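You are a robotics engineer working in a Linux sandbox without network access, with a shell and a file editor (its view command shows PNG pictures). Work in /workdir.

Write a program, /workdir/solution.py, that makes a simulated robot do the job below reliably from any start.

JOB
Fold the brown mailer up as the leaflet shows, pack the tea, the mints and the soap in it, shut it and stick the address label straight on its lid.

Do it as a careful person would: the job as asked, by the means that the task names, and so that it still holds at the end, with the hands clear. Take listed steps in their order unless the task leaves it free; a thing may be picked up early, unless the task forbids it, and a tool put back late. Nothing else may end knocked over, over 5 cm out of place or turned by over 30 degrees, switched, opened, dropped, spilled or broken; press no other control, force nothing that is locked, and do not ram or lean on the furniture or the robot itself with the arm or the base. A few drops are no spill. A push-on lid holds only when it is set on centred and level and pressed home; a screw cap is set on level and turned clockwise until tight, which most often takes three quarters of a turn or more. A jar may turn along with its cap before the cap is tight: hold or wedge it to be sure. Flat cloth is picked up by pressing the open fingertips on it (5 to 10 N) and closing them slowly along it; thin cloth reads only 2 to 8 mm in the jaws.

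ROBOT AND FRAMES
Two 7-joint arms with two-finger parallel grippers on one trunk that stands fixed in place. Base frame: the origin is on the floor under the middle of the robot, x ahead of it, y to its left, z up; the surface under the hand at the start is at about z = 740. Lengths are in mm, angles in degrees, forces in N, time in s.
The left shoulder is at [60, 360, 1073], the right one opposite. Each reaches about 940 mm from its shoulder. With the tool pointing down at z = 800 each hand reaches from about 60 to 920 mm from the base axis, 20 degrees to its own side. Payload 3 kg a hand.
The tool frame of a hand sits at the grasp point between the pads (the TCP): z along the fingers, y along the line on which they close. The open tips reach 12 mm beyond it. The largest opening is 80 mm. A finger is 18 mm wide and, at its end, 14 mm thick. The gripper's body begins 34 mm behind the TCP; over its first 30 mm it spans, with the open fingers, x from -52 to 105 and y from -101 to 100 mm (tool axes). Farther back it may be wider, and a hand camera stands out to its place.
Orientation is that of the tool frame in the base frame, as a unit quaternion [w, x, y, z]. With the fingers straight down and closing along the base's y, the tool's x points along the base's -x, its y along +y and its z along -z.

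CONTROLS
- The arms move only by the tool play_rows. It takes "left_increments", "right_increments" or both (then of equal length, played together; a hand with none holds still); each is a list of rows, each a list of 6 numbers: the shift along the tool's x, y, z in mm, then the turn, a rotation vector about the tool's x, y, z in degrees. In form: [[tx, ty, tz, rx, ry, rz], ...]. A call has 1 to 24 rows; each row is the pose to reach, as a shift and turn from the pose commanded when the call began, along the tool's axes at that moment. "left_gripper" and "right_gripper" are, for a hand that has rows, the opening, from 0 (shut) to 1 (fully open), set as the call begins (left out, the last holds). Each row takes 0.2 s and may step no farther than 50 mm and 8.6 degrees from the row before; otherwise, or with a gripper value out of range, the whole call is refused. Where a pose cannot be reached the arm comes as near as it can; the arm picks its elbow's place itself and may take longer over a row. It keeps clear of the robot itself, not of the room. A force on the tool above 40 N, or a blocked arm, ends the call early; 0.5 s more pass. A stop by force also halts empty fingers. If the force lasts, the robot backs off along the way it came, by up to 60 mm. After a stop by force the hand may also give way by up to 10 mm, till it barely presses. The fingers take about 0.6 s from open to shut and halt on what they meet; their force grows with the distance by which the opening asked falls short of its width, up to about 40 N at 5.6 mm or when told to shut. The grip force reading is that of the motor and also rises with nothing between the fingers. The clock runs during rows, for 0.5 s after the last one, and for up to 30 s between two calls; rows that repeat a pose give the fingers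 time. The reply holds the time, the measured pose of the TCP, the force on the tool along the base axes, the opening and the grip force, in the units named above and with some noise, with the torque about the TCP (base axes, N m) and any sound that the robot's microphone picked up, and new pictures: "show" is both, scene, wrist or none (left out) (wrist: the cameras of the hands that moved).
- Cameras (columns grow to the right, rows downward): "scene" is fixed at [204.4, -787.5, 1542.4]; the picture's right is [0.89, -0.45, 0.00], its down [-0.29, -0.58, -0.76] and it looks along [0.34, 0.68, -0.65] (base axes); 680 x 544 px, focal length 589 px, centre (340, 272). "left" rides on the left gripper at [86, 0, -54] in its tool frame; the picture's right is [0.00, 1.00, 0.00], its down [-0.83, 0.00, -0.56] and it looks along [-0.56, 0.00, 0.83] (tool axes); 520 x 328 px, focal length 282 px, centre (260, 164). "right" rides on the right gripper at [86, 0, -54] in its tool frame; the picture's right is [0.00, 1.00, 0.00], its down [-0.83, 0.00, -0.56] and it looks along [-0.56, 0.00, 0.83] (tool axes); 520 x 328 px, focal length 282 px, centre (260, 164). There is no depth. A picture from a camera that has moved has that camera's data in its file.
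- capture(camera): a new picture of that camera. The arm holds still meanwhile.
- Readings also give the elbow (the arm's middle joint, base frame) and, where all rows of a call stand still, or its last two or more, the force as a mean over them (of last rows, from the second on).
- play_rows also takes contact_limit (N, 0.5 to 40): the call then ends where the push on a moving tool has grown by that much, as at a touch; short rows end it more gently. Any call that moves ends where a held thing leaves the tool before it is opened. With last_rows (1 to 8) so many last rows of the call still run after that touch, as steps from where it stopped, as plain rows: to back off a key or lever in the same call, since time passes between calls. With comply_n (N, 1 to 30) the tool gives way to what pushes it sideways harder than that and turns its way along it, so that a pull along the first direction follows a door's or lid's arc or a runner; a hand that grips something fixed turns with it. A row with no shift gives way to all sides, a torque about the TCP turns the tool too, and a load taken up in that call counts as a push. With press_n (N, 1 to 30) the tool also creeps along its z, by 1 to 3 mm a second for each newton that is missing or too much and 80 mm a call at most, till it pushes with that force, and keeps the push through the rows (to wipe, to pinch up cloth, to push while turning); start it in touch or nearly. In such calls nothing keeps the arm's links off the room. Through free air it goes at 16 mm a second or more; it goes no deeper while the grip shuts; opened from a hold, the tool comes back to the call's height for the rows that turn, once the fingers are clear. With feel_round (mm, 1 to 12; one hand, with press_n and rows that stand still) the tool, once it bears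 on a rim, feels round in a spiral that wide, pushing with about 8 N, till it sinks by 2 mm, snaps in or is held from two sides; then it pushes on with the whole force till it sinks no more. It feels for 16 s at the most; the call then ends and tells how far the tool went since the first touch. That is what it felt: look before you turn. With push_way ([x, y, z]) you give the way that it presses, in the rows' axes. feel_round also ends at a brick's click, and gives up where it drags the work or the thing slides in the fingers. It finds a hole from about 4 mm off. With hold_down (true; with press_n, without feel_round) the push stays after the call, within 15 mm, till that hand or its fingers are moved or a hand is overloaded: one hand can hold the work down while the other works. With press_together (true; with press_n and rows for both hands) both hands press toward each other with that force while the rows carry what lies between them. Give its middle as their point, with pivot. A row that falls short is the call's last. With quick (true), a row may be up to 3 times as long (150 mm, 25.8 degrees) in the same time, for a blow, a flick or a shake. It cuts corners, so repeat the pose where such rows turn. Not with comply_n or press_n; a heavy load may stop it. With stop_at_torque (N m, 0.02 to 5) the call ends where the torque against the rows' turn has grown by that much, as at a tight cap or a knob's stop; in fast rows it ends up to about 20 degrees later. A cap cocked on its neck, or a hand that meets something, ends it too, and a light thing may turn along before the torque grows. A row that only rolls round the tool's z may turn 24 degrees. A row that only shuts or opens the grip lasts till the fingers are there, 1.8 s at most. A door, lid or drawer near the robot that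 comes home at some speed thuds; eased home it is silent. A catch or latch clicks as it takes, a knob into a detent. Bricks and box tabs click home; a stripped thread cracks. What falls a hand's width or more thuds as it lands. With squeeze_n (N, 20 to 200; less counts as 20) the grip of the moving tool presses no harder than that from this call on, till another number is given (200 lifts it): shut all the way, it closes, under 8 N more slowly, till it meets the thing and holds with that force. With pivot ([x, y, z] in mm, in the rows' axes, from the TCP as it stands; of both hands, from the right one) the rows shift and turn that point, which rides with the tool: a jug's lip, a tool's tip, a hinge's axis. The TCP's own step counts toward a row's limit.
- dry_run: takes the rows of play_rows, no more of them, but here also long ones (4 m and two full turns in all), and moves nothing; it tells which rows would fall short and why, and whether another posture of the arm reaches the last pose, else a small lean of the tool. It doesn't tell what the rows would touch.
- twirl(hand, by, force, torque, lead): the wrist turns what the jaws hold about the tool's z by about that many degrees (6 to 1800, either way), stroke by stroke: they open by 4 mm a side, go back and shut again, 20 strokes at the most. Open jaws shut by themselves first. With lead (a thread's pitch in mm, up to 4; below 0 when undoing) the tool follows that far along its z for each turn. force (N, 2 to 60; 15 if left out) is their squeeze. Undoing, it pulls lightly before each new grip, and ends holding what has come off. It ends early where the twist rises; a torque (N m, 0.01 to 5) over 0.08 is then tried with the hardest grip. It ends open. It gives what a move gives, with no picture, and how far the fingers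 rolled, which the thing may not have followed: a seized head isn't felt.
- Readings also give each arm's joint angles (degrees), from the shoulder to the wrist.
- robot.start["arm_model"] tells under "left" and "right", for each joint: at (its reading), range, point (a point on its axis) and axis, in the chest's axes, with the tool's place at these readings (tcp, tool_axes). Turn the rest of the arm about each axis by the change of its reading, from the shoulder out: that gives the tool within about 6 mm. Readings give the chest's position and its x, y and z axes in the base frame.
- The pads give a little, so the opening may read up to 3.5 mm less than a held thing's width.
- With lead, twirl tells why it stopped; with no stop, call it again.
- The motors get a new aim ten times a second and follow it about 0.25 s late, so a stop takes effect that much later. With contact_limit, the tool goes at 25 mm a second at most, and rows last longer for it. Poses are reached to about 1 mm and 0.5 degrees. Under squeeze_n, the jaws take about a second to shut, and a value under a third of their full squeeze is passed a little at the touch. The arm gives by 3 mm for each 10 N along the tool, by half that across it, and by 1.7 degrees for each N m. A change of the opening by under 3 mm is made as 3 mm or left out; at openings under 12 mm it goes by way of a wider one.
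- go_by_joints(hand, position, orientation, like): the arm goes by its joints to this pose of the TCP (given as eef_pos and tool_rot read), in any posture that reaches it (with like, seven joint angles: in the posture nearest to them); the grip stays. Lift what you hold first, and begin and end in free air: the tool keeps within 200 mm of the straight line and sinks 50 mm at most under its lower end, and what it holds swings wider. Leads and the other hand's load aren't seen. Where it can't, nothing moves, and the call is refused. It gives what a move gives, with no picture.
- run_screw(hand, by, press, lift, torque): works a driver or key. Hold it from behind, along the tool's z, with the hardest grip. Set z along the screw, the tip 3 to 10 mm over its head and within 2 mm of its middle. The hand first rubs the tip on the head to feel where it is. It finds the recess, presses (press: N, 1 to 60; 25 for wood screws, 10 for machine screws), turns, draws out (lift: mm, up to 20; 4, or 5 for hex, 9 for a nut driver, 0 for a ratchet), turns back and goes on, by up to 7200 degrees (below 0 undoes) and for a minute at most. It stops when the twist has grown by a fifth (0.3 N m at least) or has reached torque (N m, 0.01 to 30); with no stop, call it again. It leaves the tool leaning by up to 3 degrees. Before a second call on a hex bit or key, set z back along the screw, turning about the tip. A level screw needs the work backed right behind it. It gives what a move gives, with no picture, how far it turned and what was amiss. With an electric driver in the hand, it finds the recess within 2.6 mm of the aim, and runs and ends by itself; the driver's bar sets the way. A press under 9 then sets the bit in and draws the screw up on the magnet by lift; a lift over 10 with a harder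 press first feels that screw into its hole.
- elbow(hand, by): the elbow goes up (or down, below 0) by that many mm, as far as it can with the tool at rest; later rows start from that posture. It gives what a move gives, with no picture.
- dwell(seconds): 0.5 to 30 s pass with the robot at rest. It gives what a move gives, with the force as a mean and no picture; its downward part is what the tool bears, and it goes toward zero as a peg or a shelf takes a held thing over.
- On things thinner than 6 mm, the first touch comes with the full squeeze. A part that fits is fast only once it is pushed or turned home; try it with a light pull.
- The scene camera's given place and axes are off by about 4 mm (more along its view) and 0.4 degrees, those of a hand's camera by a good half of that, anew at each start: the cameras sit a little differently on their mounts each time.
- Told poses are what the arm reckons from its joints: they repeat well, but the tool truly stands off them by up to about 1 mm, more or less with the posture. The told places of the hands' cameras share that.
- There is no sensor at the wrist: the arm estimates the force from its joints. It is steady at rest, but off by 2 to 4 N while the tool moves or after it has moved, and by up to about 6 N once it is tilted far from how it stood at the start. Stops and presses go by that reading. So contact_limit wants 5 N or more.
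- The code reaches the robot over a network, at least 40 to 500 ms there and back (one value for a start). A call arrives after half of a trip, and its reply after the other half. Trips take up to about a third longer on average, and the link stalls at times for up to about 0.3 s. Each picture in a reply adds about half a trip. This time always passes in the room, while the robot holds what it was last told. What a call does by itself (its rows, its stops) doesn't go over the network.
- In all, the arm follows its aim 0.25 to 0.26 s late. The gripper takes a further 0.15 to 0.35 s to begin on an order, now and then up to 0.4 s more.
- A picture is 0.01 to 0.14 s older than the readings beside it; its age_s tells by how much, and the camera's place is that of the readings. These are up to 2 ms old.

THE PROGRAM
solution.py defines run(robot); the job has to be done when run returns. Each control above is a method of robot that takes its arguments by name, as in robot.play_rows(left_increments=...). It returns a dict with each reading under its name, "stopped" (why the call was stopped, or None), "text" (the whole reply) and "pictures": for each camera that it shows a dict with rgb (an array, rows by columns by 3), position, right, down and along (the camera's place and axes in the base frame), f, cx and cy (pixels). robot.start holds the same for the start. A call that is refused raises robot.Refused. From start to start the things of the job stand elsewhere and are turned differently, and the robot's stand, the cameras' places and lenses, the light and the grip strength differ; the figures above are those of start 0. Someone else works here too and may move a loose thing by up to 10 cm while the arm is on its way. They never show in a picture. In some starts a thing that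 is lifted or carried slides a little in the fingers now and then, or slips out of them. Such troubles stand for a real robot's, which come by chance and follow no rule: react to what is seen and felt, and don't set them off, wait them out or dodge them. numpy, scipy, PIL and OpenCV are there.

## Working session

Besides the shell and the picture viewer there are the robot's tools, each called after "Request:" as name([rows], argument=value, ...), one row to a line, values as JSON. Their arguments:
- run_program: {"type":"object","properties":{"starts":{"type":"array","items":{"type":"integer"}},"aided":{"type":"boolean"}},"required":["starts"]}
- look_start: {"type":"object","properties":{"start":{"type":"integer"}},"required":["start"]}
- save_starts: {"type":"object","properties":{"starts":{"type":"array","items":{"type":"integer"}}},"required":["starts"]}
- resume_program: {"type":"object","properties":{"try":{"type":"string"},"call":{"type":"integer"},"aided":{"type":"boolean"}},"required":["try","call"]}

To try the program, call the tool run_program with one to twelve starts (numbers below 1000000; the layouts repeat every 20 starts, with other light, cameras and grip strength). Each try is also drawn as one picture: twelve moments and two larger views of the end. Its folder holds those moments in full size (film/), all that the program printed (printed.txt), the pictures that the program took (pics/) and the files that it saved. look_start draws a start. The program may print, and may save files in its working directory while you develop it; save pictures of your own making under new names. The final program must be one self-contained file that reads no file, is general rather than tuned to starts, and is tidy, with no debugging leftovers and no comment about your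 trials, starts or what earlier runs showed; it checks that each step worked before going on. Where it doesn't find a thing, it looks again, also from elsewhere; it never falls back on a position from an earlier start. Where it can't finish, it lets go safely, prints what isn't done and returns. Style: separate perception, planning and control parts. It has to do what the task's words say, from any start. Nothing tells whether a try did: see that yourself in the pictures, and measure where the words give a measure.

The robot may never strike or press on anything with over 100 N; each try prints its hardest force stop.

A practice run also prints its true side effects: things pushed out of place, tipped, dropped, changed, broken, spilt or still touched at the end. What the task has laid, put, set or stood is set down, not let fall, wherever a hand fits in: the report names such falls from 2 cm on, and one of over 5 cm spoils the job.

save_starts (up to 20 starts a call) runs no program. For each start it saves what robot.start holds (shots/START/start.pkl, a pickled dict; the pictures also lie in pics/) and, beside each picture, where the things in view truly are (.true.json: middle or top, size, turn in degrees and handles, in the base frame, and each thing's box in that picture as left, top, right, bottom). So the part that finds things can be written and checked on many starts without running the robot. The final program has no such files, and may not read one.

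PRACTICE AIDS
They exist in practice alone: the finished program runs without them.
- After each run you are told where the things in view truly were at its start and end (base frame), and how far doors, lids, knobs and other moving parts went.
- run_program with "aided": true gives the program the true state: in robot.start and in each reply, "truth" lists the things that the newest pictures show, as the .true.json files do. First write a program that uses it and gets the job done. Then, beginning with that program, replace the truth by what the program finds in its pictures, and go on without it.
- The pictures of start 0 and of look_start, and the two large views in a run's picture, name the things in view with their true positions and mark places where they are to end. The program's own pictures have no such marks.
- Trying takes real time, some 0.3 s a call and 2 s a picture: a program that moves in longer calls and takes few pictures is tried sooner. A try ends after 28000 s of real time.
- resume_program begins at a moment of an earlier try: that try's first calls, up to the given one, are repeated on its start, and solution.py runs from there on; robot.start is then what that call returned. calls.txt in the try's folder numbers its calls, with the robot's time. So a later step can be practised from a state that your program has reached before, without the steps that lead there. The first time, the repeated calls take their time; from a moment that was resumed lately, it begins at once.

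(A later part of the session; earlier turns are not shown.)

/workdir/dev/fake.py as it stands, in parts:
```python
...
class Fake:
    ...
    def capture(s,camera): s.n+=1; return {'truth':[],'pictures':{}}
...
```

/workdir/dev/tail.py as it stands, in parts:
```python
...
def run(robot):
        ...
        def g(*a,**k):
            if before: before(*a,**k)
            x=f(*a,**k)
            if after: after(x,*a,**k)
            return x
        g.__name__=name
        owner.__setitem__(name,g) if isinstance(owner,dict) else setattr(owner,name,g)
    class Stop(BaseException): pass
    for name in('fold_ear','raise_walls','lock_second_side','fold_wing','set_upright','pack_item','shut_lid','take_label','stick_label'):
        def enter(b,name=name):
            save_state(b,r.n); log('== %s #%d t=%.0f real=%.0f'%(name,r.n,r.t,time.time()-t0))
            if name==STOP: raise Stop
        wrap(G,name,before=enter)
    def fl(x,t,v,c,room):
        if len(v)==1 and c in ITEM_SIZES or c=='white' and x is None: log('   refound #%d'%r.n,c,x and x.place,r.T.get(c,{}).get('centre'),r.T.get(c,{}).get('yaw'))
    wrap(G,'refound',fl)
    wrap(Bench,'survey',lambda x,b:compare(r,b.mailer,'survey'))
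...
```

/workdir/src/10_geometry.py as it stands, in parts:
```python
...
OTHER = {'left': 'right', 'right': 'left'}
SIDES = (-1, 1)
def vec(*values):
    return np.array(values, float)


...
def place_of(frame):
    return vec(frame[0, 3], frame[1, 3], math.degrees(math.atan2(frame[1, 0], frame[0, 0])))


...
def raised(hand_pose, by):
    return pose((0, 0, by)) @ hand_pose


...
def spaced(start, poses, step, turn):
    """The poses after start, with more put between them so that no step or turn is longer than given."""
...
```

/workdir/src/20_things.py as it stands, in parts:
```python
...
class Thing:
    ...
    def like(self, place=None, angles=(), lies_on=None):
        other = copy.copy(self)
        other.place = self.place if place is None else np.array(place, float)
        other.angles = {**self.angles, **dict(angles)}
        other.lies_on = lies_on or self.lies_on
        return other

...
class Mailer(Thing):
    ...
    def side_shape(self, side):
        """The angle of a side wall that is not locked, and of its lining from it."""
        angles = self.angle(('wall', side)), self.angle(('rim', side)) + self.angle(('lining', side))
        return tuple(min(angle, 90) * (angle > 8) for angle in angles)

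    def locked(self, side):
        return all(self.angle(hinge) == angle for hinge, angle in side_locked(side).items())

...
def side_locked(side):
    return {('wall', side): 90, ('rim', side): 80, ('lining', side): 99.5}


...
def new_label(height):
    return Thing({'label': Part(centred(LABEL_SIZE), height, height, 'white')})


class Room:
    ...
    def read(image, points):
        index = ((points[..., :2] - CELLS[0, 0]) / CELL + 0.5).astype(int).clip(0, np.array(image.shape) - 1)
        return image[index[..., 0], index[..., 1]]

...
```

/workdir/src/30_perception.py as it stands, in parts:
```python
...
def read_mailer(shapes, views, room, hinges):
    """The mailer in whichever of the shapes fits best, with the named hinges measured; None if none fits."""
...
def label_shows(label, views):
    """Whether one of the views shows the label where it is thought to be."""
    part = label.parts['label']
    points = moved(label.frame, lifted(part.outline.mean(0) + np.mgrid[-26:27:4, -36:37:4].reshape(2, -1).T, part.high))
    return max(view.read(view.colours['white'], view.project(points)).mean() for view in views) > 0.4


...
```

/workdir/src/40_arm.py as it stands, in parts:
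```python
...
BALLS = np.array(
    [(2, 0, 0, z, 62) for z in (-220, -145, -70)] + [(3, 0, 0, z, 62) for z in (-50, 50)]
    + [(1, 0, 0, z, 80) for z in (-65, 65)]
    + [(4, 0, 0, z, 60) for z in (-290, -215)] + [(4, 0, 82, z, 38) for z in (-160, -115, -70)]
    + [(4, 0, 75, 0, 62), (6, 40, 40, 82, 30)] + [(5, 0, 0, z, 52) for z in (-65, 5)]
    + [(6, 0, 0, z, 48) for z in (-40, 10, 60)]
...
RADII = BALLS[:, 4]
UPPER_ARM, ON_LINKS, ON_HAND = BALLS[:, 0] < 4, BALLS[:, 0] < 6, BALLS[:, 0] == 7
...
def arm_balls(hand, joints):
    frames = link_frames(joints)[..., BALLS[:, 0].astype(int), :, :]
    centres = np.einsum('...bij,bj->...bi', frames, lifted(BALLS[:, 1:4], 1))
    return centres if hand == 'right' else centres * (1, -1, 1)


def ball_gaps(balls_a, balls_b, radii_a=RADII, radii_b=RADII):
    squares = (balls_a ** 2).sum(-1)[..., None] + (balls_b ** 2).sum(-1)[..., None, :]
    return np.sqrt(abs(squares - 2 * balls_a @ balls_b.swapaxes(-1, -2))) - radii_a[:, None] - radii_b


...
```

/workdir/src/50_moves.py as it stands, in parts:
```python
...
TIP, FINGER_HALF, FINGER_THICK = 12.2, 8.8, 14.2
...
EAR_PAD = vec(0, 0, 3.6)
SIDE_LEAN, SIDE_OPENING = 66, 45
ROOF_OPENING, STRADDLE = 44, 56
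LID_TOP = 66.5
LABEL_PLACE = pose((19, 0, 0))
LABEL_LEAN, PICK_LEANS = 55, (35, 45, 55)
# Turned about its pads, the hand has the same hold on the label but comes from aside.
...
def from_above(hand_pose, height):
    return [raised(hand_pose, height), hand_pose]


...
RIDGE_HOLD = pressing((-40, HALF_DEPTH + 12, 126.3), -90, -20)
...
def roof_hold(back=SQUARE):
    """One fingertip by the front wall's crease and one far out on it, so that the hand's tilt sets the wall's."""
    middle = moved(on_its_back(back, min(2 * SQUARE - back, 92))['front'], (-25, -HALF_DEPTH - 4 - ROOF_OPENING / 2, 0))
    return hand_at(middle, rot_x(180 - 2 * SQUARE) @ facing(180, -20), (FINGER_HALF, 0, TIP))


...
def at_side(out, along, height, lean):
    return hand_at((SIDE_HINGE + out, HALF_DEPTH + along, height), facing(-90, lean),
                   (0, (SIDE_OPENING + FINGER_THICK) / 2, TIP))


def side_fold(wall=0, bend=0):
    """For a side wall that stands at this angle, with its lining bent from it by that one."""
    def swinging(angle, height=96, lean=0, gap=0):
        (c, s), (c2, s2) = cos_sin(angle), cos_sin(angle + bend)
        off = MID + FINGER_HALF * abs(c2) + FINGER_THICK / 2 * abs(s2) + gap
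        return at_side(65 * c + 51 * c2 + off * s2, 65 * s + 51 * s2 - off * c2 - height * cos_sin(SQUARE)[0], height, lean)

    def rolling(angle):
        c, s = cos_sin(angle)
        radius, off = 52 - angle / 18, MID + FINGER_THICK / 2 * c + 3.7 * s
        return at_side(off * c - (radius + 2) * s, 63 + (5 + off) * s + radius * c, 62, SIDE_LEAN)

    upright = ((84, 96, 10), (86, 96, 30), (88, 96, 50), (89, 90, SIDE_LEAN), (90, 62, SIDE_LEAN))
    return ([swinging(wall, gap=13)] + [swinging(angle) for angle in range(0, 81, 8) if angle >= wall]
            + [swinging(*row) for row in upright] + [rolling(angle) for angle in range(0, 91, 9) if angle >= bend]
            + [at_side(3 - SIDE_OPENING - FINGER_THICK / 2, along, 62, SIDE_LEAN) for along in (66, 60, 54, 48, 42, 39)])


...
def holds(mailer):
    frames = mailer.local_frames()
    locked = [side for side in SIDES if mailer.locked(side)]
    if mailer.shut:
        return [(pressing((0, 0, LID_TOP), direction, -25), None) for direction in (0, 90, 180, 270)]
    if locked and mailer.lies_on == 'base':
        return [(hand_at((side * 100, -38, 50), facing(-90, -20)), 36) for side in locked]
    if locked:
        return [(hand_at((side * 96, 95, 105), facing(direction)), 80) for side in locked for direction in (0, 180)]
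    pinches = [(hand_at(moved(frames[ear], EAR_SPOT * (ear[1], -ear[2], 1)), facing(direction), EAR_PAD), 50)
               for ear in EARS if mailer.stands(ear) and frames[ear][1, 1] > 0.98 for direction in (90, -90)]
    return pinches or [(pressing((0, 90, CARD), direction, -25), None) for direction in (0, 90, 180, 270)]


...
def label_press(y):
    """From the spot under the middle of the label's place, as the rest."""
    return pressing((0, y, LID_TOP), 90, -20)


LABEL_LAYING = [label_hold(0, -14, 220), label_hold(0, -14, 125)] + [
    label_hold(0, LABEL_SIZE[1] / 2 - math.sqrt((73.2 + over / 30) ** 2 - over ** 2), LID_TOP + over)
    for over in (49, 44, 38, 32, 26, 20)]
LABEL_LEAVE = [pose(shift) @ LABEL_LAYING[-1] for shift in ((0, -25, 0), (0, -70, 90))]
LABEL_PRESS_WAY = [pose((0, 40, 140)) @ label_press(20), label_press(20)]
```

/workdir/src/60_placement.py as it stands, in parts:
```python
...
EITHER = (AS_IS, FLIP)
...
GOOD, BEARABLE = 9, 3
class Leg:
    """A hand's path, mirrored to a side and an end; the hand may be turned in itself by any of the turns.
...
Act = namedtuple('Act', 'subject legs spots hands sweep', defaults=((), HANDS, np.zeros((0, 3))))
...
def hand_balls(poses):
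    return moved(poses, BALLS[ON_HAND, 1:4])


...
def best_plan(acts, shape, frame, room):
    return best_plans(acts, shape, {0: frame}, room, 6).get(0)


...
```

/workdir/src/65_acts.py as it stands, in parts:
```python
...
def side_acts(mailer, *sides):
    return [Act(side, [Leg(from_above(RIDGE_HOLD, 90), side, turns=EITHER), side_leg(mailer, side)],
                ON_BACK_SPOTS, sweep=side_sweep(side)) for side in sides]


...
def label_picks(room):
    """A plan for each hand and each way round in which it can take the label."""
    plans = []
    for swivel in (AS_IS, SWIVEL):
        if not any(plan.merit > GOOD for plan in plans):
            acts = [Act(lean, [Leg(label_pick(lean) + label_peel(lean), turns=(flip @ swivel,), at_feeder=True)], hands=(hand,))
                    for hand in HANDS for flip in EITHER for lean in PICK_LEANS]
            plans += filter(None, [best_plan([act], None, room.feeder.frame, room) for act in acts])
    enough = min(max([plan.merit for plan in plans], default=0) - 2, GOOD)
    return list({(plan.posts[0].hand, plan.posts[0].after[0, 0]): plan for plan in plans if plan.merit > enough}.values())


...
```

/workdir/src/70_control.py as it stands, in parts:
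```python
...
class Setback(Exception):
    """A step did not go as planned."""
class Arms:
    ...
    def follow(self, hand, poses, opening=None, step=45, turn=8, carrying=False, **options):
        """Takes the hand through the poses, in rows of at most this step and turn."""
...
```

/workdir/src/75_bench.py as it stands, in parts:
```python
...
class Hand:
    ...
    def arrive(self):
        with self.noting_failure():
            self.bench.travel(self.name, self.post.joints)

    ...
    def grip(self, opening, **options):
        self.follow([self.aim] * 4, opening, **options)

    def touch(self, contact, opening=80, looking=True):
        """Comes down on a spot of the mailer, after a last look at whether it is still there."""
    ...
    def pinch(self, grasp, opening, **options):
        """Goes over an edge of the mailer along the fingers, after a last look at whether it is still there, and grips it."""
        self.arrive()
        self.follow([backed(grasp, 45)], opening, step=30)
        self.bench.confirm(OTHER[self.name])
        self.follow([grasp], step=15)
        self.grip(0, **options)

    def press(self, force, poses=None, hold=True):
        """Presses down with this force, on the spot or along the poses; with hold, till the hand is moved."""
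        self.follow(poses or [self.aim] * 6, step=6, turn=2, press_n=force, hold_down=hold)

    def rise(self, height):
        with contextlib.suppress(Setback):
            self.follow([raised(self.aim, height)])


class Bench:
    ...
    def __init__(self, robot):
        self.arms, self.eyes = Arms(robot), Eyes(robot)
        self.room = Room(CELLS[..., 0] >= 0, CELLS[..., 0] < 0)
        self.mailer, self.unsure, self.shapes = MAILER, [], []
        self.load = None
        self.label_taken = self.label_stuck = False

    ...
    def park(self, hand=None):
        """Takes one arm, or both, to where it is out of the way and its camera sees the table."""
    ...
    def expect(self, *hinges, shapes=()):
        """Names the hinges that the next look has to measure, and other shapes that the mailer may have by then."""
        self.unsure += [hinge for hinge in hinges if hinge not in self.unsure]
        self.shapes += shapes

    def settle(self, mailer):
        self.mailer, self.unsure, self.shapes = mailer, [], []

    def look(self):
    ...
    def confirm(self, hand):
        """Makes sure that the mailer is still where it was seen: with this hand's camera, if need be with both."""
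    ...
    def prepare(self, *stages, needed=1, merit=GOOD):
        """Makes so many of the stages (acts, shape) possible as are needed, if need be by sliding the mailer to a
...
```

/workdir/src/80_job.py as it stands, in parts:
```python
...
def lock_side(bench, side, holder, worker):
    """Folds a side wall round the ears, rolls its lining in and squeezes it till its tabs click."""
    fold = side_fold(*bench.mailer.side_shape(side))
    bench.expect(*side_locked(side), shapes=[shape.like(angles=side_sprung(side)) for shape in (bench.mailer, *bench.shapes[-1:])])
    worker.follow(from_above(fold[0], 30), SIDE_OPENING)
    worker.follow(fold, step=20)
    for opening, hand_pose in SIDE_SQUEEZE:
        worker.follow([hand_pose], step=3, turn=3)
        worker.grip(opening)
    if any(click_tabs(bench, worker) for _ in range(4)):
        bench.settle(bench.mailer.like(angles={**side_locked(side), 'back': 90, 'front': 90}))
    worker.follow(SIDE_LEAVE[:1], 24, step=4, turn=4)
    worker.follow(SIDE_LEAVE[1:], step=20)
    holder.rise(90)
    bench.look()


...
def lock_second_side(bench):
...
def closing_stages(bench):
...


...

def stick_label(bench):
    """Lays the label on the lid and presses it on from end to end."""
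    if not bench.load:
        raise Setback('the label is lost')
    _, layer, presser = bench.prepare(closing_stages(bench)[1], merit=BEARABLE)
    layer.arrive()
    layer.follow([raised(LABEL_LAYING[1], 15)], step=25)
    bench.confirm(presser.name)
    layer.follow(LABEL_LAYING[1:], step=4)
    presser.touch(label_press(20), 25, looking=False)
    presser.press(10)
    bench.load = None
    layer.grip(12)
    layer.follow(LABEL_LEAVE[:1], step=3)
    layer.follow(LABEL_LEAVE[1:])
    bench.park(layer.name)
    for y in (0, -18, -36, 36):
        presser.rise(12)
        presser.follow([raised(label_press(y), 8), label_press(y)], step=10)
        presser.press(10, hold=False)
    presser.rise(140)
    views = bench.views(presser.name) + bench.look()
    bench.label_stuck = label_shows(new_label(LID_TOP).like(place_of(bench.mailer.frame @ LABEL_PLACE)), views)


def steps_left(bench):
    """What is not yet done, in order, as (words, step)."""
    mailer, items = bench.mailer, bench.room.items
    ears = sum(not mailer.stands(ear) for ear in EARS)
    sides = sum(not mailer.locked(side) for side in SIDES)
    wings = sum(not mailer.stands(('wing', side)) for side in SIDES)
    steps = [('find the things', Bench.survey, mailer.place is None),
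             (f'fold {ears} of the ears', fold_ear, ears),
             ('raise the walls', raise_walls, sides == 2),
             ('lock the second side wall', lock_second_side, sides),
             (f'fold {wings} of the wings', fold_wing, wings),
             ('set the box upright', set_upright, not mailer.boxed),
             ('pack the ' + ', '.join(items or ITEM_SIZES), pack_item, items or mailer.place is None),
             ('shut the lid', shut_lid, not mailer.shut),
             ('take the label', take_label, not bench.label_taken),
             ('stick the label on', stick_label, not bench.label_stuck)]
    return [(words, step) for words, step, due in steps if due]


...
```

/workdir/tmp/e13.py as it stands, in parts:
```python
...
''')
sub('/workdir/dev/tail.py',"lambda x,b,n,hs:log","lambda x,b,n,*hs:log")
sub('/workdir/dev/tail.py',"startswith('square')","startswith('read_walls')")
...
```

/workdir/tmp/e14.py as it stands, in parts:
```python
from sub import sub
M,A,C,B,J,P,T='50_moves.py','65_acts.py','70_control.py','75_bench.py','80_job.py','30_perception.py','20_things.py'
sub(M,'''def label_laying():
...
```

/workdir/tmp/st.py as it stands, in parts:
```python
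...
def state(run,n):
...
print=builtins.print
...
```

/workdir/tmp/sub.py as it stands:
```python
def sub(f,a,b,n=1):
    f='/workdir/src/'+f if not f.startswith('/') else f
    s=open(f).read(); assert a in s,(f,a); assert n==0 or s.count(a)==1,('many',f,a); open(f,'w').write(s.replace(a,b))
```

```bash
cd /workdir && ./ml 074_start34 340 362 200 | sed 's/ g=[-0-9.]*//' ; echo; ./ml 074_start34 310 324 200; echo;  ./ml 074_start39 194 212 200
```

```text
340 r n5 p=[438.4,106.4,880.8] F=[-0.3,1.3,1.9] w=79.9 oF=[0.6,-2.3,0.4] | 
341 r n6 p=[439.3,106.1,880.2] F=[-0.7,-4.2,20.8] w=79.9 oF=[0.6,-2.3,0.4] | bw=88.2 fw=91.2
342 go_b l n0 p=[448.2,397.7,937.7] F=[-0.8,-2.2,1.2] w=43.7 oF=[-0.3,-4.2,20.8] | 
343 l n3 p=[447.9,396.9,848.7] F=[-0.4,-1.2,1.4] w=43.7 oF=[-0.5,-6.2,23.2] | bw=88.5
344 l n24 p=[577.1,265.4,822.6] F=[-2.0,-1.8,3.7] w=43.7 oF=[-0.4,-6.2,20.7] | low=88.5 lwt=5.4 liw=4.8
345 l n18 p=[497.1,223.5,809.0] F=[8.1,4.9,1.6] w=44.6 oF=[-5.1,-4.7,21.3] | mailer@417,149,803,-93 low=90.4 lwt=90.4 liw=11.2 lfe=91.3
346 l n2 p=[496.8,224.4,808.8] F=[6.9,-1.9,1.9] w=43.9 oF=[-4.9,-4.5,21.1] | lwt=91.0 liw=10.8
347 l n4 p=[497.5,228.3,808.7] F=[8.3,6.7,1.1] w=34.1 oF=[-5.2,-5.9,21.2] | lbe=93.8 lwt=93.2 liw=9.0 lfe=93.8
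348 l n2 p=[496.2,229.8,809.6] F=[1.6,-3.6,1.2] w=33.1 oF=[-5.0,-4.9,21.0] | lbe=93.5 lwt=98.0 lfe=93.5
349 l n4 p=[497.4,232.5,808.9] F=[5.8,3.4,1.8] w=24.0 oF=[-5.3,-5.8,21.3] | lbe=94.1 lwt=98.4 lfe=93.8
350 l n2 p=[497.8,234.3,808.6] F=[5.7,0.5,1.3] w=19.7 oF=[-4.9,-5.8,20.7] | liw=10.6
351 l n4 p=[497.6,232.4,809.1] F=[4.1,-3.4,-0.1] w=0.0 oF=[-5.1,-4.7,20.5] | lbe=93.7 liw=5.5
352 l n3 p=[498.2,235.5,809.1] F=[3.7,-2.1,2.7] w=0.0 oF=[-4.9,-4.7,20.5] | lbe=93.0 liw=3.7 lfe=93.2
353 l n2 p=[498.1,235.4,809.3] F=[5.0,-5.2,1.0] w=0.0 oF=[-6.7,-6.0,22.1] | lbe=92.3 liw=5.1 lfe=92.8
354 l n2 p=[497.6,235.3,809.5] F=[5.4,-3.0,0.8] w=0.0 oF=[-6.3,-4.9,21.9] | lwt=98.9 liw=6.8 lfe=92.4
355 l n2 p=[497.2,236.0,809.6] F=[6.4,-3.5,0.1] w=0.0 oF=[-5.7,-4.3,21.2] | liw=8.4
356 l n2 p=[496.2,235.1,809.4] F=[6.5,-3.9,1.1] w=0.0 oF=[-6.3,-4.4,21.4] | mailer@415,149,803,-92 lbe=92.0 lwt=99.2 liw=10.2 lfe=91.9
357 l n2 p=[495.4,234.6,809.3] F=[5.7,-4.7,0.5] w=0.0 oF=[-6.4,-4.7,22.0] | lbe=91.7 liw=11.8
358 l n5 p=[495.3,233.4,808.4] F=[-1.0,-1.5,1.2] w=19.0 oF=[-5.9,-4.6,21.7] | lwt=98.3 liw=6.5 lfe=91.4
359 l n4 p=[495.5,233.5,808.5] F=[1.3,-1.0,0.7] w=0.0 oF=[-5.6,-4.1,21.2] | liw=5.7
360 l n3 p=[497.5,237.1,808.5] F=[-0.7,-3.3,1.9] w=0.0 oF=[-5.7,-3.9,21.1] | lwt=94.7 liw=4.7
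361 l n2 p=[496.9,236.0,808.7] F=[1.9,-3.8,1.1] w=0.0 oF=[-5.2,-3.1,20.5] | lwt=96.8 liw=5.3
362 l n2 p=[496.5,236.6,808.5] F=[3.6,-3.9,1.6] w=0.0 oF=[-5.8,-4.1,21.4] | lwt=98.7 liw=6.3

310 r n3 p=[364.9,-92.2,848.0] F=[-1.2,-0.1,-0.1] w=44.9 g=0.0 oF=[0.4,-1.5,23.3] | 
311 r n24 p=[531.8,-15.0,821.0] F=[1.2,0.0,1.3] w=44.6 g=0.0 oF=[-0.3,-0.8,22.9] | row=86.7 rwt=5.4 riw=4.9
312 r n18 p=[470.5,56.1,806.7] F=[4.3,-0.9,-0.2] w=45.1 g=1.0 oF=[-0.7,-0.7,23.2] | mailer@431,148,803,-100 row=88.7 rwt=98.3 riw=27.4 rfe=90.0 bw=87.6 fw=89.6
313 r n2 p=[470.0,52.2,806.8] F=[2.0,2.7,-0.3] w=45.1 g=0.2 oF=[-0.7,-0.8,23.4] | rbe=90.8 riw=30.5 rfe=89.7
314 r n4 p=[469.3,51.6,806.9] F=[2.1,-0.1,-0.5] w=33.6 g=2.7 oF=[-0.7,-0.8,23.2] | rbe=90.1 row=89.7 rwt=98.7 riw=37.1
315 r n2 p=[466.9,49.2,807.3] F=[1.7,4.0,-0.3] w=33.4 g=1.7 oF=[-0.3,-1.0,23.2] | rbe=89.7 riw=45.3
316 r n4 p=[467.3,46.8,807.0] F=[0.7,2.4,-0.1] w=22.8 g=3.8 oF=[0.0,-1.2,23.0] | rbe=90.0 row=90.4 rwt=99.5 riw=55.8 rfe=90.2
317 r n4 p=[467.3,46.7,807.0] F=[0.7,2.5,-0.4] w=22.8 g=3.4 oF=[0.0,-1.3,22.9] | 
318 r n2 p=[466.6,45.3,807.6] F=[1.8,5.4,0.6] w=20.6 g=13.3 oF=[0.1,-1.3,23.0] | rbe=89.6 row=90.0 rwt=98.8 riw=61.1 rfe=89.6
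319 r n4 p=[467.5,44.2,807.2] F=[1.0,4.2,2.9] w=17.5 g=37.7 oF=[-0.4,-1.8,23.0] | rbe=92.3 row=90.4 rwt=87.1 riw=76.4 rfe=92.2
320 r n3 p=[467.7,42.4,807.2] F=[1.5,9.5,2.5] w=14.9 g=26.6 oF=[-0.8,-2.2,23.1] | rbe=91.2 row=89.8 rwt=80.0 riw=87.6 rfe=91.2
321 r n3 p=[468.0,39.5,807.4] F=[2.8,1.1,3.4] w=9.1 g=43.1 oF=[-1.0,-1.5,23.1] | rbe=89.6 rwt=71.7 riw=108.3 rfe=89.6
322 r n2 p=[467.8,39.8,807.4] F=[2.7,2.6,2.6] w=9.6 g=43.2 oF=[-0.9,-2.1,23.1] | rbe=90.0 row=90.4 rwt=75.0 riw=105.2 rfe=90.0
323 r n2 p=[467.7,40.0,807.4] F=[3.1,0.1,4.0] w=10.3 g=43.0 oF=[-0.5,-1.5,22.6] | rwt=79.0 riw=101.3
324 r n2 p=[467.6,40.0,807.5] F=[3.5,0.8,2.9] w=11.0 g=43.0 oF=[-1.3,-1.6,23.1] | rwt=82.2 riw=98.1

194 r n3 p=[422.7,-247.8,848.0] F=[-0.6,-1.0,0.3] w=44.8 g=0.1 oF=[-0.2,4.2,25.2] | 
195 r n24 p=[570.7,-136.5,820.7] F=[2.5,-1.0,1.3] w=44.6 g=0.2 oF=[-0.5,3.1,24.0] | row=88.7 rwt=5.3 riw=4.8 rfe=89.5
196 r n18 p=[498.0,-83.3,806.1] F=[9.4,-8.8,-3.8] w=45.8 g=3.9 oF=[-9.1,6.7,24.0] | mailer@430,1,803,-96 bw=90.2 rbe=91.1 row=90.4 rwt=90.6 riw=11.1 fw=88.1 rfe=91.4
197 r n2 p=[497.2,-84.3,806.7] F=[8.7,-2.3,-2.7] w=44.8 g=0.5 oF=[-8.4,6.4,24.1] | rwt=91.5 riw=10.6 fw=87.6
198 r n4 p=[497.1,-88.4,806.6] F=[6.4,-10.8,0.6] w=34.4 g=5.9 oF=[-7.6,8.2,24.0] | rbe=94.3 rwt=93.4 riw=9.8 rfe=94.5
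199 r n2 p=[495.6,-89.4,807.0] F=[5.8,-0.7,0.3] w=33.1 g=1.0 oF=[-6.3,6.9,23.6] | rbe=94.0 rwt=97.7 rfe=94.0
200 r n4 p=[495.9,-93.0,807.2] F=[5.5,-11.1,1.2] w=24.5 g=6.0 oF=[-6.3,7.7,23.9] | rbe=95.0 rwt=98.4 riw=10.1 fw=87.3 rfe=94.5
201 r n2 p=[496.5,-94.8,806.8] F=[10.7,-4.9,0.4] w=19.6 g=4.2 oF=[-6.4,7.4,23.7] | riw=11.2
202 r n4 p=[495.8,-92.1,807.6] F=[4.0,-0.1,0.4] w=0.0 g=28.5 oF=[-4.7,5.6,23.0] | mailer@431,2,803,-98 rbe=92.7 row=90.1 riw=6.9 rfe=93.0
203 r n3 p=[496.3,-96.2,807.3] F=[7.4,1.9,0.2] w=0.0 g=28.2 oF=[-4.8,5.6,22.9] | rbe=90.3 riw=5.5
204 r n3 p=[496.3,-96.0,807.8] F=[7.2,0.8,0.7] w=0.0 g=28.2 oF=[-4.9,5.7,23.4] | rwt=98.7 riw=6.8 rfe=92.4
205 r n2 p=[495.8,-95.6,807.5] F=[8.0,1.1,0.2] w=0.0 g=29.2 oF=[-4.5,5.0,22.6] | riw=8.6 rfe=92.1
206 r n2 p=[495.4,-95.5,807.4] F=[9.0,-0.7,0.4] w=0.0 g=28.4 oF=[-4.8,4.9,23.1] | rbe=89.9 rwt=99.2 riw=10.6 rfe=91.7
207 r n2 p=[495.0,-95.5,807.7] F=[6.8,0.0,0.1] w=0.0 g=28.6 oF=[-4.9,4.7,23.1] | riw=11.7 rfe=91.2
208 r n2 p=[494.1,-95.6,807.6] F=[7.7,1.5,0.8] w=0.0 g=28.5 oF=[-4.9,4.5,22.7] | rwt=99.5 riw=13.3 rfe=90.8
209 r n5 p=[494.2,-92.4,807.3] F=[1.3,-0.9,-0.2] w=19.0 g=0.0 oF=[-5.2,5.8,23.8] | rwt=98.8 riw=8.1 rfe=90.2
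210 r n4 p=[494.5,-92.3,807.5] F=[1.9,-1.2,0.0] w=0.0 g=32.0 oF=[-4.8,4.9,22.9] | row=90.4 rwt=98.5 riw=7.0
211 r n3 p=[494.8,-95.5,807.0] F=[3.8,-1.1,0.8] w=0.0 g=32.5 oF=[-5.1,5.2,23.1] | rwt=96.9 riw=6.3
212 r n3 p=[494.4,-95.7,807.3] F=[5.1,-0.7,0.3] w=0.0 g=32.1 oF=[-4.8,4.6,22.8] | rwt=98.9
```

```bash
cd /workdir && q(){ awk -v a=$2 -v b=$3 '$1>=a && $1<=b' runs/$1/moves.txt | sed -E 's/play //; s/rows=/n/; s/, /,/g; s/ g=[-0-9.]*//' | cut -c1-230; echo; }; declare -f q > tmp/q.sh; q 074_start27 253 259; q 074_start39 328 334; q 074_start31 245 249;  q 074_start31 255 259; ./sec 074 'label' | grep -v "centre\|look\|^ [a-z ]* \[" | grep -A9 "start23\|start25\|start31"
```

```text
253 r n6 p=[505.2,-140.0,880.0] F=[-3.3,-3.6,22.6] w=80.0 oF=[0.4,0.1,1.7] q=[0,19,24,124,0,56,-156] | fw=91.2
254 go_b l n0 p=[588.2,257.4,1036.6] F=[0.6,0.3,2.0] w=80.0 oF=[-3.1,-3.0,21.5] q=[-17,0,36,126,-39,58,-115] | 
255 go_b l n0 p=[555.9,209.7,919.9] F=[0.6,-0.8,4.0] w=80.0 oF=[-2.2,-3.2,22.3] q=[-34,20,58,127,-43,57,-119] | 
256 go_b l n0 p=[541.0,150.5,938.6] F=[-1.3,0.6,0.5] w=80.0 oF=[-3.1,-4.1,20.5] q=[-54,40,82,128,-49,57,-122] | 
257 l n3 p=[540.9,149.5,847.8] F=[1.6,-1.3,1.2] w=45.0 oF=[-3.4,-3.6,21.5] q=[-44,44,66,128,-59,48,-118] | 
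258 l n24 p=[395.6,42.0,849.9] F=[1.7,2.4,1.6] w=45.0 oF=[0.4,-0.4,-2.9] q=[-9,24,61,151,-120,64,-25] | mailer@538,-135,803,106 fw=90.5 rfe=90.1 row=58.2 bw=90.1 rwt=2.8 riw=2.7
259 l n3 p=[395.6,42.5,850.5] F=[2.3,2.3,2.8] w=56.9 oF=[-1.7,-2.2,-1.8] q=[-9,23,61,151,-120,64,-25] | mailer@543,-145,803,109 row=52.0 rwt=2.4 riw=2.3

328 l n5 p=[399.8,49.1,880.9] F=[1.7,0.4,5.2] w=79.6 oF=[1.8,-1.5,-0.2] q=[-46,35,82,147,-87,38,87] | bw=88.4
329 l n6 p=[400.8,48.9,880.0] F=[4.2,2.7,20.9] w=79.6 oF=[1.5,-1.5,-0.2] q=[-45,35,82,147,-87,38,88] | bw=89.0 fw=91.2
330 go_b r n0 p=[524.2,-430.9,966.4] F=[1.3,-0.4,-0.4] w=44.1 oF=[3.9,3.2,21.1] q=[-40,-1,41,137,-40,56,-22] | 
331 go_b r n0 p=[461.3,-295.6,865.9] F=[-0.9,-1.5,0.4] w=44.1 oF=[4.1,3.5,20.8] q=[-57,17,70,144,-43,54,28] | 
332 go_b r n0 p=[423.4,-171.2,938.5] F=[0.2,-2.4,-1.0] w=44.1 oF=[4.0,2.3,23.0] q=[-79,39,104,150,-49,53,82] | 
333 r n3 p=[427.7,-167.8,867.5] F=[1.4,-0.6,0.6] w=44.1 oF=[-1.6,1.5,9.7] q=[-64,33,83,150,-56,40,85] | mailer@366,20,806,-108 liw=100.1 row=42.8
334 r n3 p=[427.5,-167.9,867.6] F=[1.5,-0.8,-0.2] w=56.0 oF=[-1.4,2.6,9.3] q=[-64,33,83,150,-56,40,85] | row=43.1 riw=2.1

245 go_b r n0 p=[499.4,35.8,966.6] F=[2.7,1.2,-0.2] w=23.5 oF=[1.7,3.2,-0.6] q=[32,14,10,116,-4,50,-26] | 
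246 r n3 p=[500.0,36.2,902.7] F=[1.5,0.2,0.1] w=79.9 oF=[1.7,2.8,-0.6] q=[32,20,10,118,-5,42,-24] | 
248 r n3 p=[499.5,35.5,876.1] F=[2.7,-0.2,2.3] w=80.0 oF=[1.3,2.5,-0.6] q=[32,23,10,118,-6,39,-24] | bw=88.0
249 r n3 p=[499.6,35.5,876.2] F=[2.8,0.3,1.4] w=80.0 oF=[1.3,2.6,-0.6] q=[32,23,10,118,-6,39,-24] | 

255 go_b r n0 p=[500.0,36.5,967.2] F=[0.1,-0.4,-0.8] w=79.9 oF=[-0.1,1.0,-3.0] q=[11,17,33,116,-12,51,-20] | 
256 r n3 p=[499.8,36.1,901.3] F=[1.4,-0.4,0.6] w=79.9 oF=[-0.2,1.0,-2.8] q=[13,23,30,118,-17,43,-17] | 
258 r n3 p=[499.2,36.0,856.8] F=[1.2,1.0,0.8] w=79.9 oF=[0.3,1.2,-2.4] q=[15,28,27,118,-20,38,-15] | bw=88.3
259 r n4 p=[499.8,36.1,857.3] F=[1.4,0.2,0.5] w=68.2 oF=[0.2,1.5,-3.0] q=[15,28,27,118,-20,38,-15] | mailer@503,137,803,-110 rbe=90.0 row=90.4 riw=91.7 rwt=88.6 rfe=90.0

--- 074_start23
== take_label #528 t=1113
 plan 45 rl [ 536. 144.9 -149. ] merit 17
== stick_label #541 t=1139
 plan 45 rl [ 536. 144.9 -149. ] merit 17
 #565 stopped in row 3 (left hand):  40 N 
PRINT stick the label on: stopped in row 3 (left hand):  40 N 
== stick_label #571 t=1185
PRINT stick the label on: the label is lost
== stick_label #573 t=1185
--
--- 074_start25
== take_label #497 t=1016
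 plan 45 rl [ 419.3 26.6 -180.1] merit 17
== stick_label #512 t=1046
 plan 45 rl [ 419.3 26.6 -180.1] merit 17
 #540 stopped in row 9 (left hand):  40 N 
PRINT stick the label on: stopped in row 9 (left hand):  40 N 
== stick_label #548 t=1104
PRINT stick the label on: the label is lost
== stick_label #550 t=1104
--
--- 074_start31
== take_label #473 t=944
 plan 55 lr [442.4 77.5 -80.7] merit 17
 #480 stopped in row 1 (left hand):  40 N 
PRINT take the label: stopped in row 1 (left hand):  40 N 
== take_label #487 t=967
 plan 55 lr [442.2 77. -80.5] merit 17
== stick_label #499 t=990
 plan 55 lr [442.2 77. -80.5] merit 17
END #535 t=1048
```

```bash
cd /workdir && . tmp/q.sh; ./pm 074_start23 550 566 130; ./pm 074_start25 536 541 130; q 074_start31 476 481; q 074_start31 490 494; grep -h "address label" runs/074*/log.txt; cat > tmp/t31.py <<'E'
from st import *
for run,n,pl,h,q,o in (('074_start27',233,(578.8,-98.2,90.6),'left',(-9,24,61,151,-120,64,-25),(0,19,24,124,0,56,-156)),):
    b=state(run,n); m=b.mailer.like(pl); p=best_plan(side_acts(m,1),m,m.frame,b.room); print(p.merit,[(x.hand,x.joints,x.after[0,0]) for x in p.posts])
    g=ball_gaps(arm_balls(h,vec(*q)),arm_balls(OTHER[h],vec(*o))); i=np.unravel_index(g.argmin(),g.shape); print(g.min(),BALLS[i[0]],BALLS[i[1]])
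for nm,H in (('ridge',RIDGE_HOLD),('roof',roof_hold())):
  for fl in EITHER:
    F=spaced(side_fold()[0],side_fold(),20,8)
    G=ball_gaps(hand_balls(np.array(F)),hand_balls(H@fl),RADII[ON_HAND],RADII[ON_HAND]).min((1,2)); print(nm,G.min(),G.argmin(),len(F))
print([f[:3,3] for f in F[:25:2]])
E
cd tmp; python t31.py
```

```text
550 l n2 p=[512.5,148.9,827.0] F=[-0.5,-1.7,-1.5] w=24.9 g=0.1 | 
551 l n5 p=[512.5,149.3,820.4] F=[-0.4,-0.9,-0.9] w=24.9 g=0.1 | 
552 l n6 p=[512.8,149.0,820.1] F=[-2.9,-0.2,9.5] w=25.2 g=0.4 | l=91.4 bw=90.8 tf=88.2
553 r n4 p=[539.9,102.8,834.2] F=[-0.7,-1.5,0.8] w=12.3 g=0.1 | label@522,134,817,31
554 r n9 p=[552.8,80.8,834.6] F=[0.2,-1.5,2.4] w=12.3 g=0.0 | label@523,132,810,31
555 r n3 p=[575.6,42.5,924.7] F=[-0.3,-2.9,0.6] w=12.3 g=0.1 | 
556 go_b r n0 p=[569.9,-180.4,949.7] F=[2.1,-0.6,1.5] w=12.3 g=0.0 | label@523,132,808,31
557 go_b r n0 p=[487.7,-382.4,1128.9] F=[1.3,0.0,1.3] w=12.3 g=0.1 | 
558 l n1 p=[511.9,148.8,827.3] F=[-0.6,-2.0,-1.7] w=24.9 g=0.1 | label@523,132,806,31
559 l n4 p=[523.4,131.7,820.9] F=[-0.8,-1.4,7.5] w=25.2 g=0.1 | 
560 l n6 p=[523.4,131.7,820.9] F=[-1.1,-1.3,9.9] w=25.2 g=0.2 | 
561 l n1 p=[522.3,132.0,826.8] F=[-0.4,-2.2,-1.9] w=24.9 g=0.1 | 
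562 l n3 p=[532.8,116.4,821.4] F=[-1.1,-1.3,13.1] w=25.2 g=0.5 | 
563 l n6 p=[532.8,116.4,821.4] F=[-0.7,-1.5,8.7] w=25.2 g=0.1 | 
564 l n1 p=[531.9,116.5,828.4] F=[0.2,-2.5,-2.2] w=24.9 g=0.1 | 
565 l n3 p=[541.0,101.3,822.3] F=[-0.2,-2.1,-0.9] w=24.9 g=0.1 | 
566 l n3 p=[541.0,101.3,822.4] F=[0.3,-2.4,-1.3] w=36.9 g=0.1 | 

536 l n1 p=[399.5,3.4,829.9] F=[-0.1,-3.3,-3.6] w=24.9 g=0.0 | 
537 l n3 p=[399.8,-14.4,821.9] F=[1.1,0.7,8.3] w=25.2 g=0.6 | 
538 l n6 p=[399.8,-14.4,821.8] F=[0.4,1.8,11.2] w=25.2 g=0.6 | 
539 l n1 p=[398.8,-14.1,828.6] F=[1.0,-1.6,-4.7] w=24.9 g=0.0 | 
540 l n9 p=[399.7,57.5,819.3] F=[0.3,-2.4,1.4] w=24.9 g=0.2 | 
541 l n3 p=[399.7,57.6,819.3] F=[0.4,-2.1,1.0] w=36.8 g=0.1 | 

476 l n2 p=[437.2,-259.1,857.2] F=[-1.6,0.1,1.6] w=30.5 oF=[0.5,0.2,-1.7] q=[77,42,-21,99,-109,17,-131] | 
479 l n8 p=[458.5,-271.0,826.7] F=[-3.8,0.4,1.5] w=30.5 oF=[0.4,0.2,-1.8] q=[74,48,-20,92,-108,16,-131] | 
480 l n4 p=[459.2,-272.2,831.7] F=[-1.7,0.9,1.0] w=0.4 oF=[1.0,0.7,-1.4] q=[74,48,-20,92,-108,16,-130] | label@494,-291,823,-120
481 l n3 p=[459.3,-272.2,831.5] F=[-1.5,1.0,1.0] w=12.4 oF=[0.9,0.8,-1.5] q=[74,48,-20,92,-108,16,-130] | label@493,-290,821,-120

490 l n2 p=[436.9,-257.8,857.1] F=[-2.1,0.0,2.4] w=30.4 oF=[1.8,2.4,-1.3] q=[53,39,7,101,-115,29,-138] | 
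493 l n8 p=[458.6,-270.4,827.6] F=[-2.8,2.3,2.6] w=30.4 oF=[1.6,2.3,-1.4] q=[53,46,7,94,-116,28,-139] | 
494 l n4 p=[459.3,-270.8,831.1] F=[-1.7,1.7,8.9] w=0.4 oF=[1.8,2.3,-1.4] q=[53,46,7,94,-116,29,-138] | label@489,-288,831,-120

    address label [524.0, 131.0, 806.0] 31.0 2 [804.0, 808.0]
    address label [401.0, 24.0, 806.0] 1.0 2 [804.0, 808.0]
    address label [485.0, -90.0, 806.0] -21.0 2 [804.0, 808.0]
    address label [500.0, 2.0, 806.0] 10.0 2 [804.0, 808.0]
    address label [447.0, 59.0, 806.0] 99.0 2 [804.0, 808.0]
    address label [574.0, -381.0, 815.0] -80.0 0 [814.0, 816.0]
    address label [403.0, 26.0, 806.0] -179.0 2 [804.0, 808.0]
    address label [499.0, -409.0, 815.0] -92.0 0 [814.0, 816.0]
20.778343514920557 [('right', array([  -1.1,    9. ,   25.7,  121.4,    4.5,   68.8, -158. ]), np.float64(1.0)), ('left', array([ -54.7,   40.7,   82.2,  127.8,  -49.8,   57.7, -122. ]), np.float64(1.0))]
127.24856737979914 [  7.   0. -44.   1.  13.] [  7.   0. -44.   1.  13.]
ridge 43.04316792896668 41 42
ridge 43.04316792896668 41 42
roof 30.507044550983906 41 42
roof 30.507044550983906 41 42
[array([248.8,  34.8, 108.2]), array([249.2,  63.2, 108.2]), array([243.8,  94. , 108.2]), array([229.9, 122.9, 108.2]), array([207.9, 147.4, 108.2]), array([179.1, 165.1, 108.2]), array([158.6, 172.6, 108.1]), array([152.9, 176.2, 107.5]), array([150.1, 179.3, 106.6]), array([147.2, 181.9, 104.7]), array([145. , 183.9, 100.9]), array([143.6, 185.3,  95. ]), array([141.4, 186.5,  67. ])]
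```

```bash
cd /workdir/tmp && cat > e15.py <<'E'
from sub import sub
M,A,C,B,J,P,T='50_moves.py','65_acts.py','70_control.py','75_bench.py','80_job.py','30_perception.py','20_things.py'
sub(M,"SIDE_LEAN, SIDE_OPENING = 66, 45","SIDE_LEAN, SIDE_OPENING = 66, 53")
sub(M,"at_side(3 - SIDE_OPENING - FINGER_THICK / 2, along","at_side(-49, along")
sub(M,"(side * 96, 95, 105)","(side * 96, 94, 105)")
sub(B,"        self.follow([grasp], step=15)\n","        self.follow([grasp], step=5, contact_limit=12)\n")
sub(J,'''    fold = side_fold(*bench.mailer.side_shape(side))
''','''    if any(bench.mailer.side_shape(side)):
        bench.mailer = read_mailer([bench.mailer], bench.views(), bench.room, list(side_locked(side))) or bench.mailer
    fold = side_fold(*bench.mailer.side_shape(side))
''')
sub(J,'''        bench.settle(bench.mailer.like(angles={**side_locked(side), 'back': 90, 'front': 90}))
''','''        bench.settle(bench.mailer.like(angles={**side_locked(side), 'back': 90, 'front': 90}))
    if not bench.mailer.locked(-side) and any(bench.mailer.side_shape(-side)):
        bench.expect(*side_locked(-side))
''')
sub(M,"55, (35, 45, 55)","55, (45, 35, 55)")
sub(A,"for plan in plans if plan.merit > enough}","for plan in plans[::-1] if plan.merit > enough}")
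s=open('/workdir/src/'+J).read(); a=s.index('def stick_label'); b=s.index('def steps_left')
s=s[:a]+'''def lay_label(bench):
    """Lays the label on the lid, far end first; the other hand holds it there while the jaws let go."""
    if not bench.load:
        raise Setback('the label is lost')
    _, layer, presser = bench.prepare(closing_stages(bench)[1], merit=BEARABLE)
    layer.arrive()
    layer.follow([raised(LABEL_LAYING[1], 15)], step=25)
    bench.confirm(presser.name)
    layer.follow(LABEL_LAYING[1:], step=4)
    bench.load, bench.label_laid = None, True
    presser.touch(label_press(20), 25, looking=False)
    presser.press(10)
    layer.grip(12)
    layer.follow(LABEL_LEAVE[:1], step=3)
    layer.follow(LABEL_LEAVE[1:])
    bench.park(layer.name)
    presser.rise(140)
    bench.look()


def press_label(bench):
    """Presses the label on from end to end."""
    _, hand = bench.prepare((pressing_acts(), bench.mailer), merit=BEARABLE)
    hand.touch(label_press(0), 25)
    for y in (0, 18, 36, -18, -36):
        hand.follow([raised(label_press(y), 8), raised(label_press(y), 4)], step=8)
        hand.press(10, [hand.aim] * 10, hold=False)
        hand.rise(6)
    hand.rise(140)
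    views = bench.views(hand.name) + bench.look()
    if not label_shows(new_label(LID_TOP).like(place_of(bench.mailer.frame @ LABEL_PLACE)), views):
        raise Setback('the label does not show on the lid')
    bench.label_stuck = True


'''+s[b:]; open('/workdir/src/'+J,'w').write(s)
sub(J,"             ('stick the label on', stick_label, not bench.label_stuck)]","             ('lay the label on the lid', lay_label, not bench.label_laid),\n             ('press the label on', press_label, not bench.label_stuck)]")
sub(B,"self.label_taken = self.label_stuck","self.label_taken = self.label_laid = self.label_stuck")
open('/workdir/src/'+A,'a').write('''

def pressing_acts():
    return [Act('label', [Leg(LABEL_PRESS_WAY + [label_press(36), label_press(-36)], way, way, EITHER, origin=LABEL_PLACE)])
            for way in SIDES]
''')
sub('/workdir/dev/tail.py',"'stick_label'","'lay_label','press_label'")
E
python e15.py; cd ..; for s in 23 25 27 28 37; do n=$(grep "== take_label" runs/074_start$s/log.txt | sed -E 's/.*#([0-9]+).*/\1/'); grep -A1 "== take_label" runs/074_start$s/log.txt | tail -1| cut -c1-12; ./pm 074_start$s $n $((n+12)) 140 | grep "w=0\.\|w=1\." | head -2; done
cat > tmp/x1.py <<'E'
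def lock_side(bench, side, holder, worker):
    fold = side_fold(*bench.mailer.side_shape(side))
    worker.follow(from_above(fold[0], 30), SIDE_OPENING)
    rows=spaced(fold[0],fold,20,8)
    worker.follow(rows[:19], step=21,turn=8.1)
    for r in rows[19:28]:
        worker.follow([r],step=3,turn=2)
        if r[2,3]<100: bench.arms.robot.capture(camera='scene'); bench.views()
    raise SystemExit
def experiment(b):
    try: lock_second_side(b)
    except SystemExit: pass
E
./dv 074_start27 233 x=tmp/x1.py
```

```text
  plan 45 rl
536 r n4 p=[580.0,-273.2,832.3] F=[2.8,-0.1,15.1] w=1.5 g=20.1 | label@618,-275,824,-91
537 r n22 p=[596.5,-274.2,947.9] F=[-1.1,0.4,0.4] w=0.3 g=19.4 | label@623,-276,917,-91
  plan 45 rl
506 r n4 p=[518.7,-338.0,833.1] F=[1.7,0.6,10.8] w=1.4 g=24.2 | label@552,-340,834,-93
507 r n22 p=[536.5,-339.2,948.1] F=[-0.7,-0.9,-0.4] w=0.3 g=23.9 | label@565,-341,916,-93
  plan 45 rl
495 r n22 p=[511.5,-425.0,948.1] F=[2.7,0.1,-0.6] w=0.3 g=23.2 | label@538,-434,916,-109
496 go_b r n0 p=[524.2,-506.2,1084.5] F=[0.1,0.2,-1.3] w=0.3 g=23.4 | label@536,-527,1049,-119
  plan 55 rl
534 r n4 p=[337.8,-339.0,829.9] F=[-0.8,3.6,17.4] w=0.3 g=41.0 | label@365,-314,823,-54
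535 r n22 p=[351.9,-329.2,945.5] F=[-2.3,0.3,-0.9] w=0.3 g=40.7 | label@373,-308,920,-54
  plan 45 lr
473 l n4 p=[432.8,-403.9,835.0] F=[-1.4,-0.1,5.4] w=0.5 g=21.1 | label@462,-411,835,-104
474 l n22 p=[450.1,-407.1,948.5] F=[-2.0,-0.4,-3.9] w=0.2 g=20.8 | label@477,-414,917,-103
```

Request:
resume_program(try="074_start27", call=233, aided=true)

```text
start 27: the program ran to its end; ended at 549 s after 30 calls; force stops 1, the hardest at 42 N; side effects: wo box front is still touched; wo box right inner is still touched; picture: runs/075_start27/film.png
truly, at the start (base frame, mm): brown mailer middle [577.0, -140.0, 741.0], turned -2.0 degrees; tea middle [679.0, 250.0, 750.0], turned 70.0 degrees; brown mailer inside top [577.0, -136.0, 743.0], turned -2.0 degrees; mints middle [443.0, 245.0, 749.0], turned -30.0 degrees; soap middle [630.0, 344.0, 750.0], turned -92.0 degrees; address label middle [530.0, -432.0, 815.0], turned -109.0 degrees; brown mailer tuck flap middle [588.0, 135.0, 741.0], turned to -0.0 degrees (shut 90.0, open 0.0); brown mailer front wall middle [573.0, -234.0, 741.0], turned to 0.0 degrees (shut 90.0, open 0.0); brown mailer left front ear middle [446.0, -227.0, 741.0], turned to -0.0 degrees (shut 90.0, open 0.0); label feeder middle [569.0, -445.0, 777.0], turned -109.0 degrees; brown mailer lid middle [585.0, 46.0, 741.0], turned to -0.0 degrees (shut 90.0, open 0.0); brown mailer left lid wing middle [469.0, 52.0, 741.0], turned to 0.0 degrees (shut 90.0, open 0.0); brown mailer left outer wall middle [441.0, -134.0, 741.0], turned to -0.0 degrees (shut 90.0, open 0.0); brown mailer right front ear middle [701.0, -238.0, 741.0], turned to -0.0 degrees (shut 90.0, open 0.0); brown mailer left wall top middle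 [405.0, -133.0, 741.0], turned to -0.0 degrees (shut 90.0, open 0.0); brown mailer right lid wing middle [701.0, 42.0, 741.0], turned to 0.0 degrees (shut 90.0, open 0.0)
truly, at the end (base frame, mm): brown mailer middle [528.0, -115.0, 804.0], turned 99.0 degrees; tea middle [679.0, 250.0, 750.0], turned 70.0 degrees; brown mailer inside top [527.0, -115.0, 800.0], turned 99.0 degrees; soap middle [630.0, 344.0, 750.0], turned -92.0 degrees; address label middle [530.0, -432.0, 815.0], turned -109.0 degrees; brown mailer front wall middle [495.0, -120.0, 864.0], turned to 90.8 degrees (shut 90.0, open 0.0); brown mailer right inner wall middle [409.0, -6.0, 802.0], turned to 3.8 degrees (shut 90.0, open 0.0); brown mailer right wall top middle [444.0, -5.0, 803.0], turned to 4.1 degrees (shut 90.0, open 0.0); brown mailer right front ear middle [482.0, -21.0, 837.0], turned to 90.1 degrees (shut 90.0, open 0.0); brown mailer left inner wall middle [510.0, -216.0, 803.0], turned to 91.2 degrees (shut 90.0, open 0.0); brown mailer right outer wall middle [480.0, -9.0, 803.0], turned to 74.1 degrees (shut 90.0, open 0.0); brown mailer left outer wall middle [512.0, -223.0, 803.0], turned to 89.6 degrees (shut 90.0, open 0.0); brown mailer left wall top middle [480.0, -224.0, 803.0], turned to 88.2 degrees (shut 90.0, open 0.0); brown mailer right lid wing middle [387.0, -20.0, 742.0], turned to 0.1 degrees (shut 90.0, open 0.0); brown mailer right back ear middle [482.0, -22.0, 770.0], turned to 90.6 degrees (shut 90.0, open 0.0); brown mailer back wall middle [497.0, -120.0, 742.0], turned to 90.2 degrees (shut 90.0, open 0.0)
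truly, parts that move: brown mailer tuck flap turns from 90 (shut) to 0 (open) degrees: -0 at the start, -0 to -0 on the way, 0 at the end; brown mailer front wall turns from 90 (shut) to 0 (open) degrees: 0 at the start, -4.9 to 91.2 on the way, 90.8 at the end; brown mailer left front ear turns from 90 (shut) to 0 (open) degrees: -0 at the start, -0 to 166.8 on the way, 89.6 at the end; brown mailer lid turns from 90 (shut) to 0 (open) degrees: -0 at the start, -0 to 0.5 on the way, 0.2 at the end; brown mailer left lid wing turns from 90 (shut) to 0 (open) degrees: 0 at the start, 0 to 0.1 on the way, 0.1 at the end; brown mailer left outer wall turns from 90 (shut) to 0 (open) degrees: -0 at the start, -0 to 90.4 on the way, 89.6 at the end; brown mailer right front ear turns from 90 (shut) to 0 (open) degrees: -0 at the start, -0 to 167.8 on the way, 90.1 at the end; brown mailer left wall top turns from 90 (shut) to 0 (open) degrees: -0 at the start, -0 to 99.5 on the way, 88.2 at the end
Traceback (most recent call last):
  File "solution.py", line 2279, in run
    try: (G.get('experiment') or do_job)(b)
         ~~~~~~~~~~~~~~~~~~~~~~~~~~~~~~~^^^
  File "solution.py", line 2300, in experiment
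    try: lock_second_side(b)
         ~~~~~~~~~~~~~~~~^^^
  File "solution.py", line 2257, in g
    x=f(*a,**k)
  File "solution.py", line 1992, in lock_second_side
    lock_side(bench, side, holder, worker)
    ~~~~~~~~~^^^^^^^^^^^^^^^^^^^^^^^^^^^^^
  File "solution.py", line 2296, in lock_side
    worker.follow([r],step=3,turn=2)
    ~~~~~~~~~~~~~^^^^^^^^^^^^^^^^^^^
  File "solution.py", line 1565, in follow
    self.arms.follow(self.name, list(self.before @ np.array(poses) @ self.post.after), opening, **options)
    ~~~~~~~~~~~~~~~~^^^^^^^^^^^^^^^^^^^^^^^^^^^^^^^^^^^^^^^^^^^^^^^^^^^^^^^^^^^^^^^^^^^^^^^^^^^^^^^^^^^^^^
  File "solution.py", line 1487, in follow
    raise Setback(trouble)
<run_path>.Setback: stopped in row 3 (left hand): the force on the tool passed its limit at 42 N (the readings are from after the stop); the commanded pose is now the measured one
```

```bash
cd /workdir && . tmp/q.sh; q 075_start27 257 270; ls runs/075_start27/pics | grep png | tail; ls runs/075_start27/film
```

```text
257 l n3 p=[542.3,153.1,848.3] F=[0.6,-0.3,2.6] w=53.0 oF=[-3.3,-4.3,20.3] q=[-44,45,67,128,-58,49,-118] | 
258 l n19 p=[399.2,49.6,850.4] F=[8.4,2.0,16.4] w=52.7 oF=[-11.4,-2.6,22.0] q=[-18,21,64,149,-111,47,-38] | mailer@517,-100,803,91 riw=4.5 row=85.4 rwt=5.9
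259 l n4 p=[399.7,47.0,851.7] F=[11.0,3.3,23.2] w=52.7 oF=[-11.7,-3.3,22.4] q=[-14,21,63,150,-115,54,-31] | riw=5.2 rwt=7.5
260 l n3 p=[397.8,45.9,851.3] F=[8.7,2.2,32.9] w=53.2 oF=[-14.9,-3.4,23.4] q=[-12,23,62,151,-119,61,-27] | 
261 l n3 p=[397.4,44.3,852.0] F=[2.5,0.4,6.1] w=53.1 oF=[-2.6,-0.9,0.6] q=[-10,23,62,151,-121,64,-23] | mailer@528,-116,804,99 fw=90.8 riw=3.9 row=74.1 rwt=4.6

275_right.png
280_right.png
289_left.png
290_right.png
293_left.png
306_left.png
307_right.png
00_0s.png
01_22s.png
02_63s.png
03_91s.png
04_118s.png
05_147s.png
06_185s.png
07_235s.png
08_294s.png
09_365s.png
10_456s.png
11_549s.png
```

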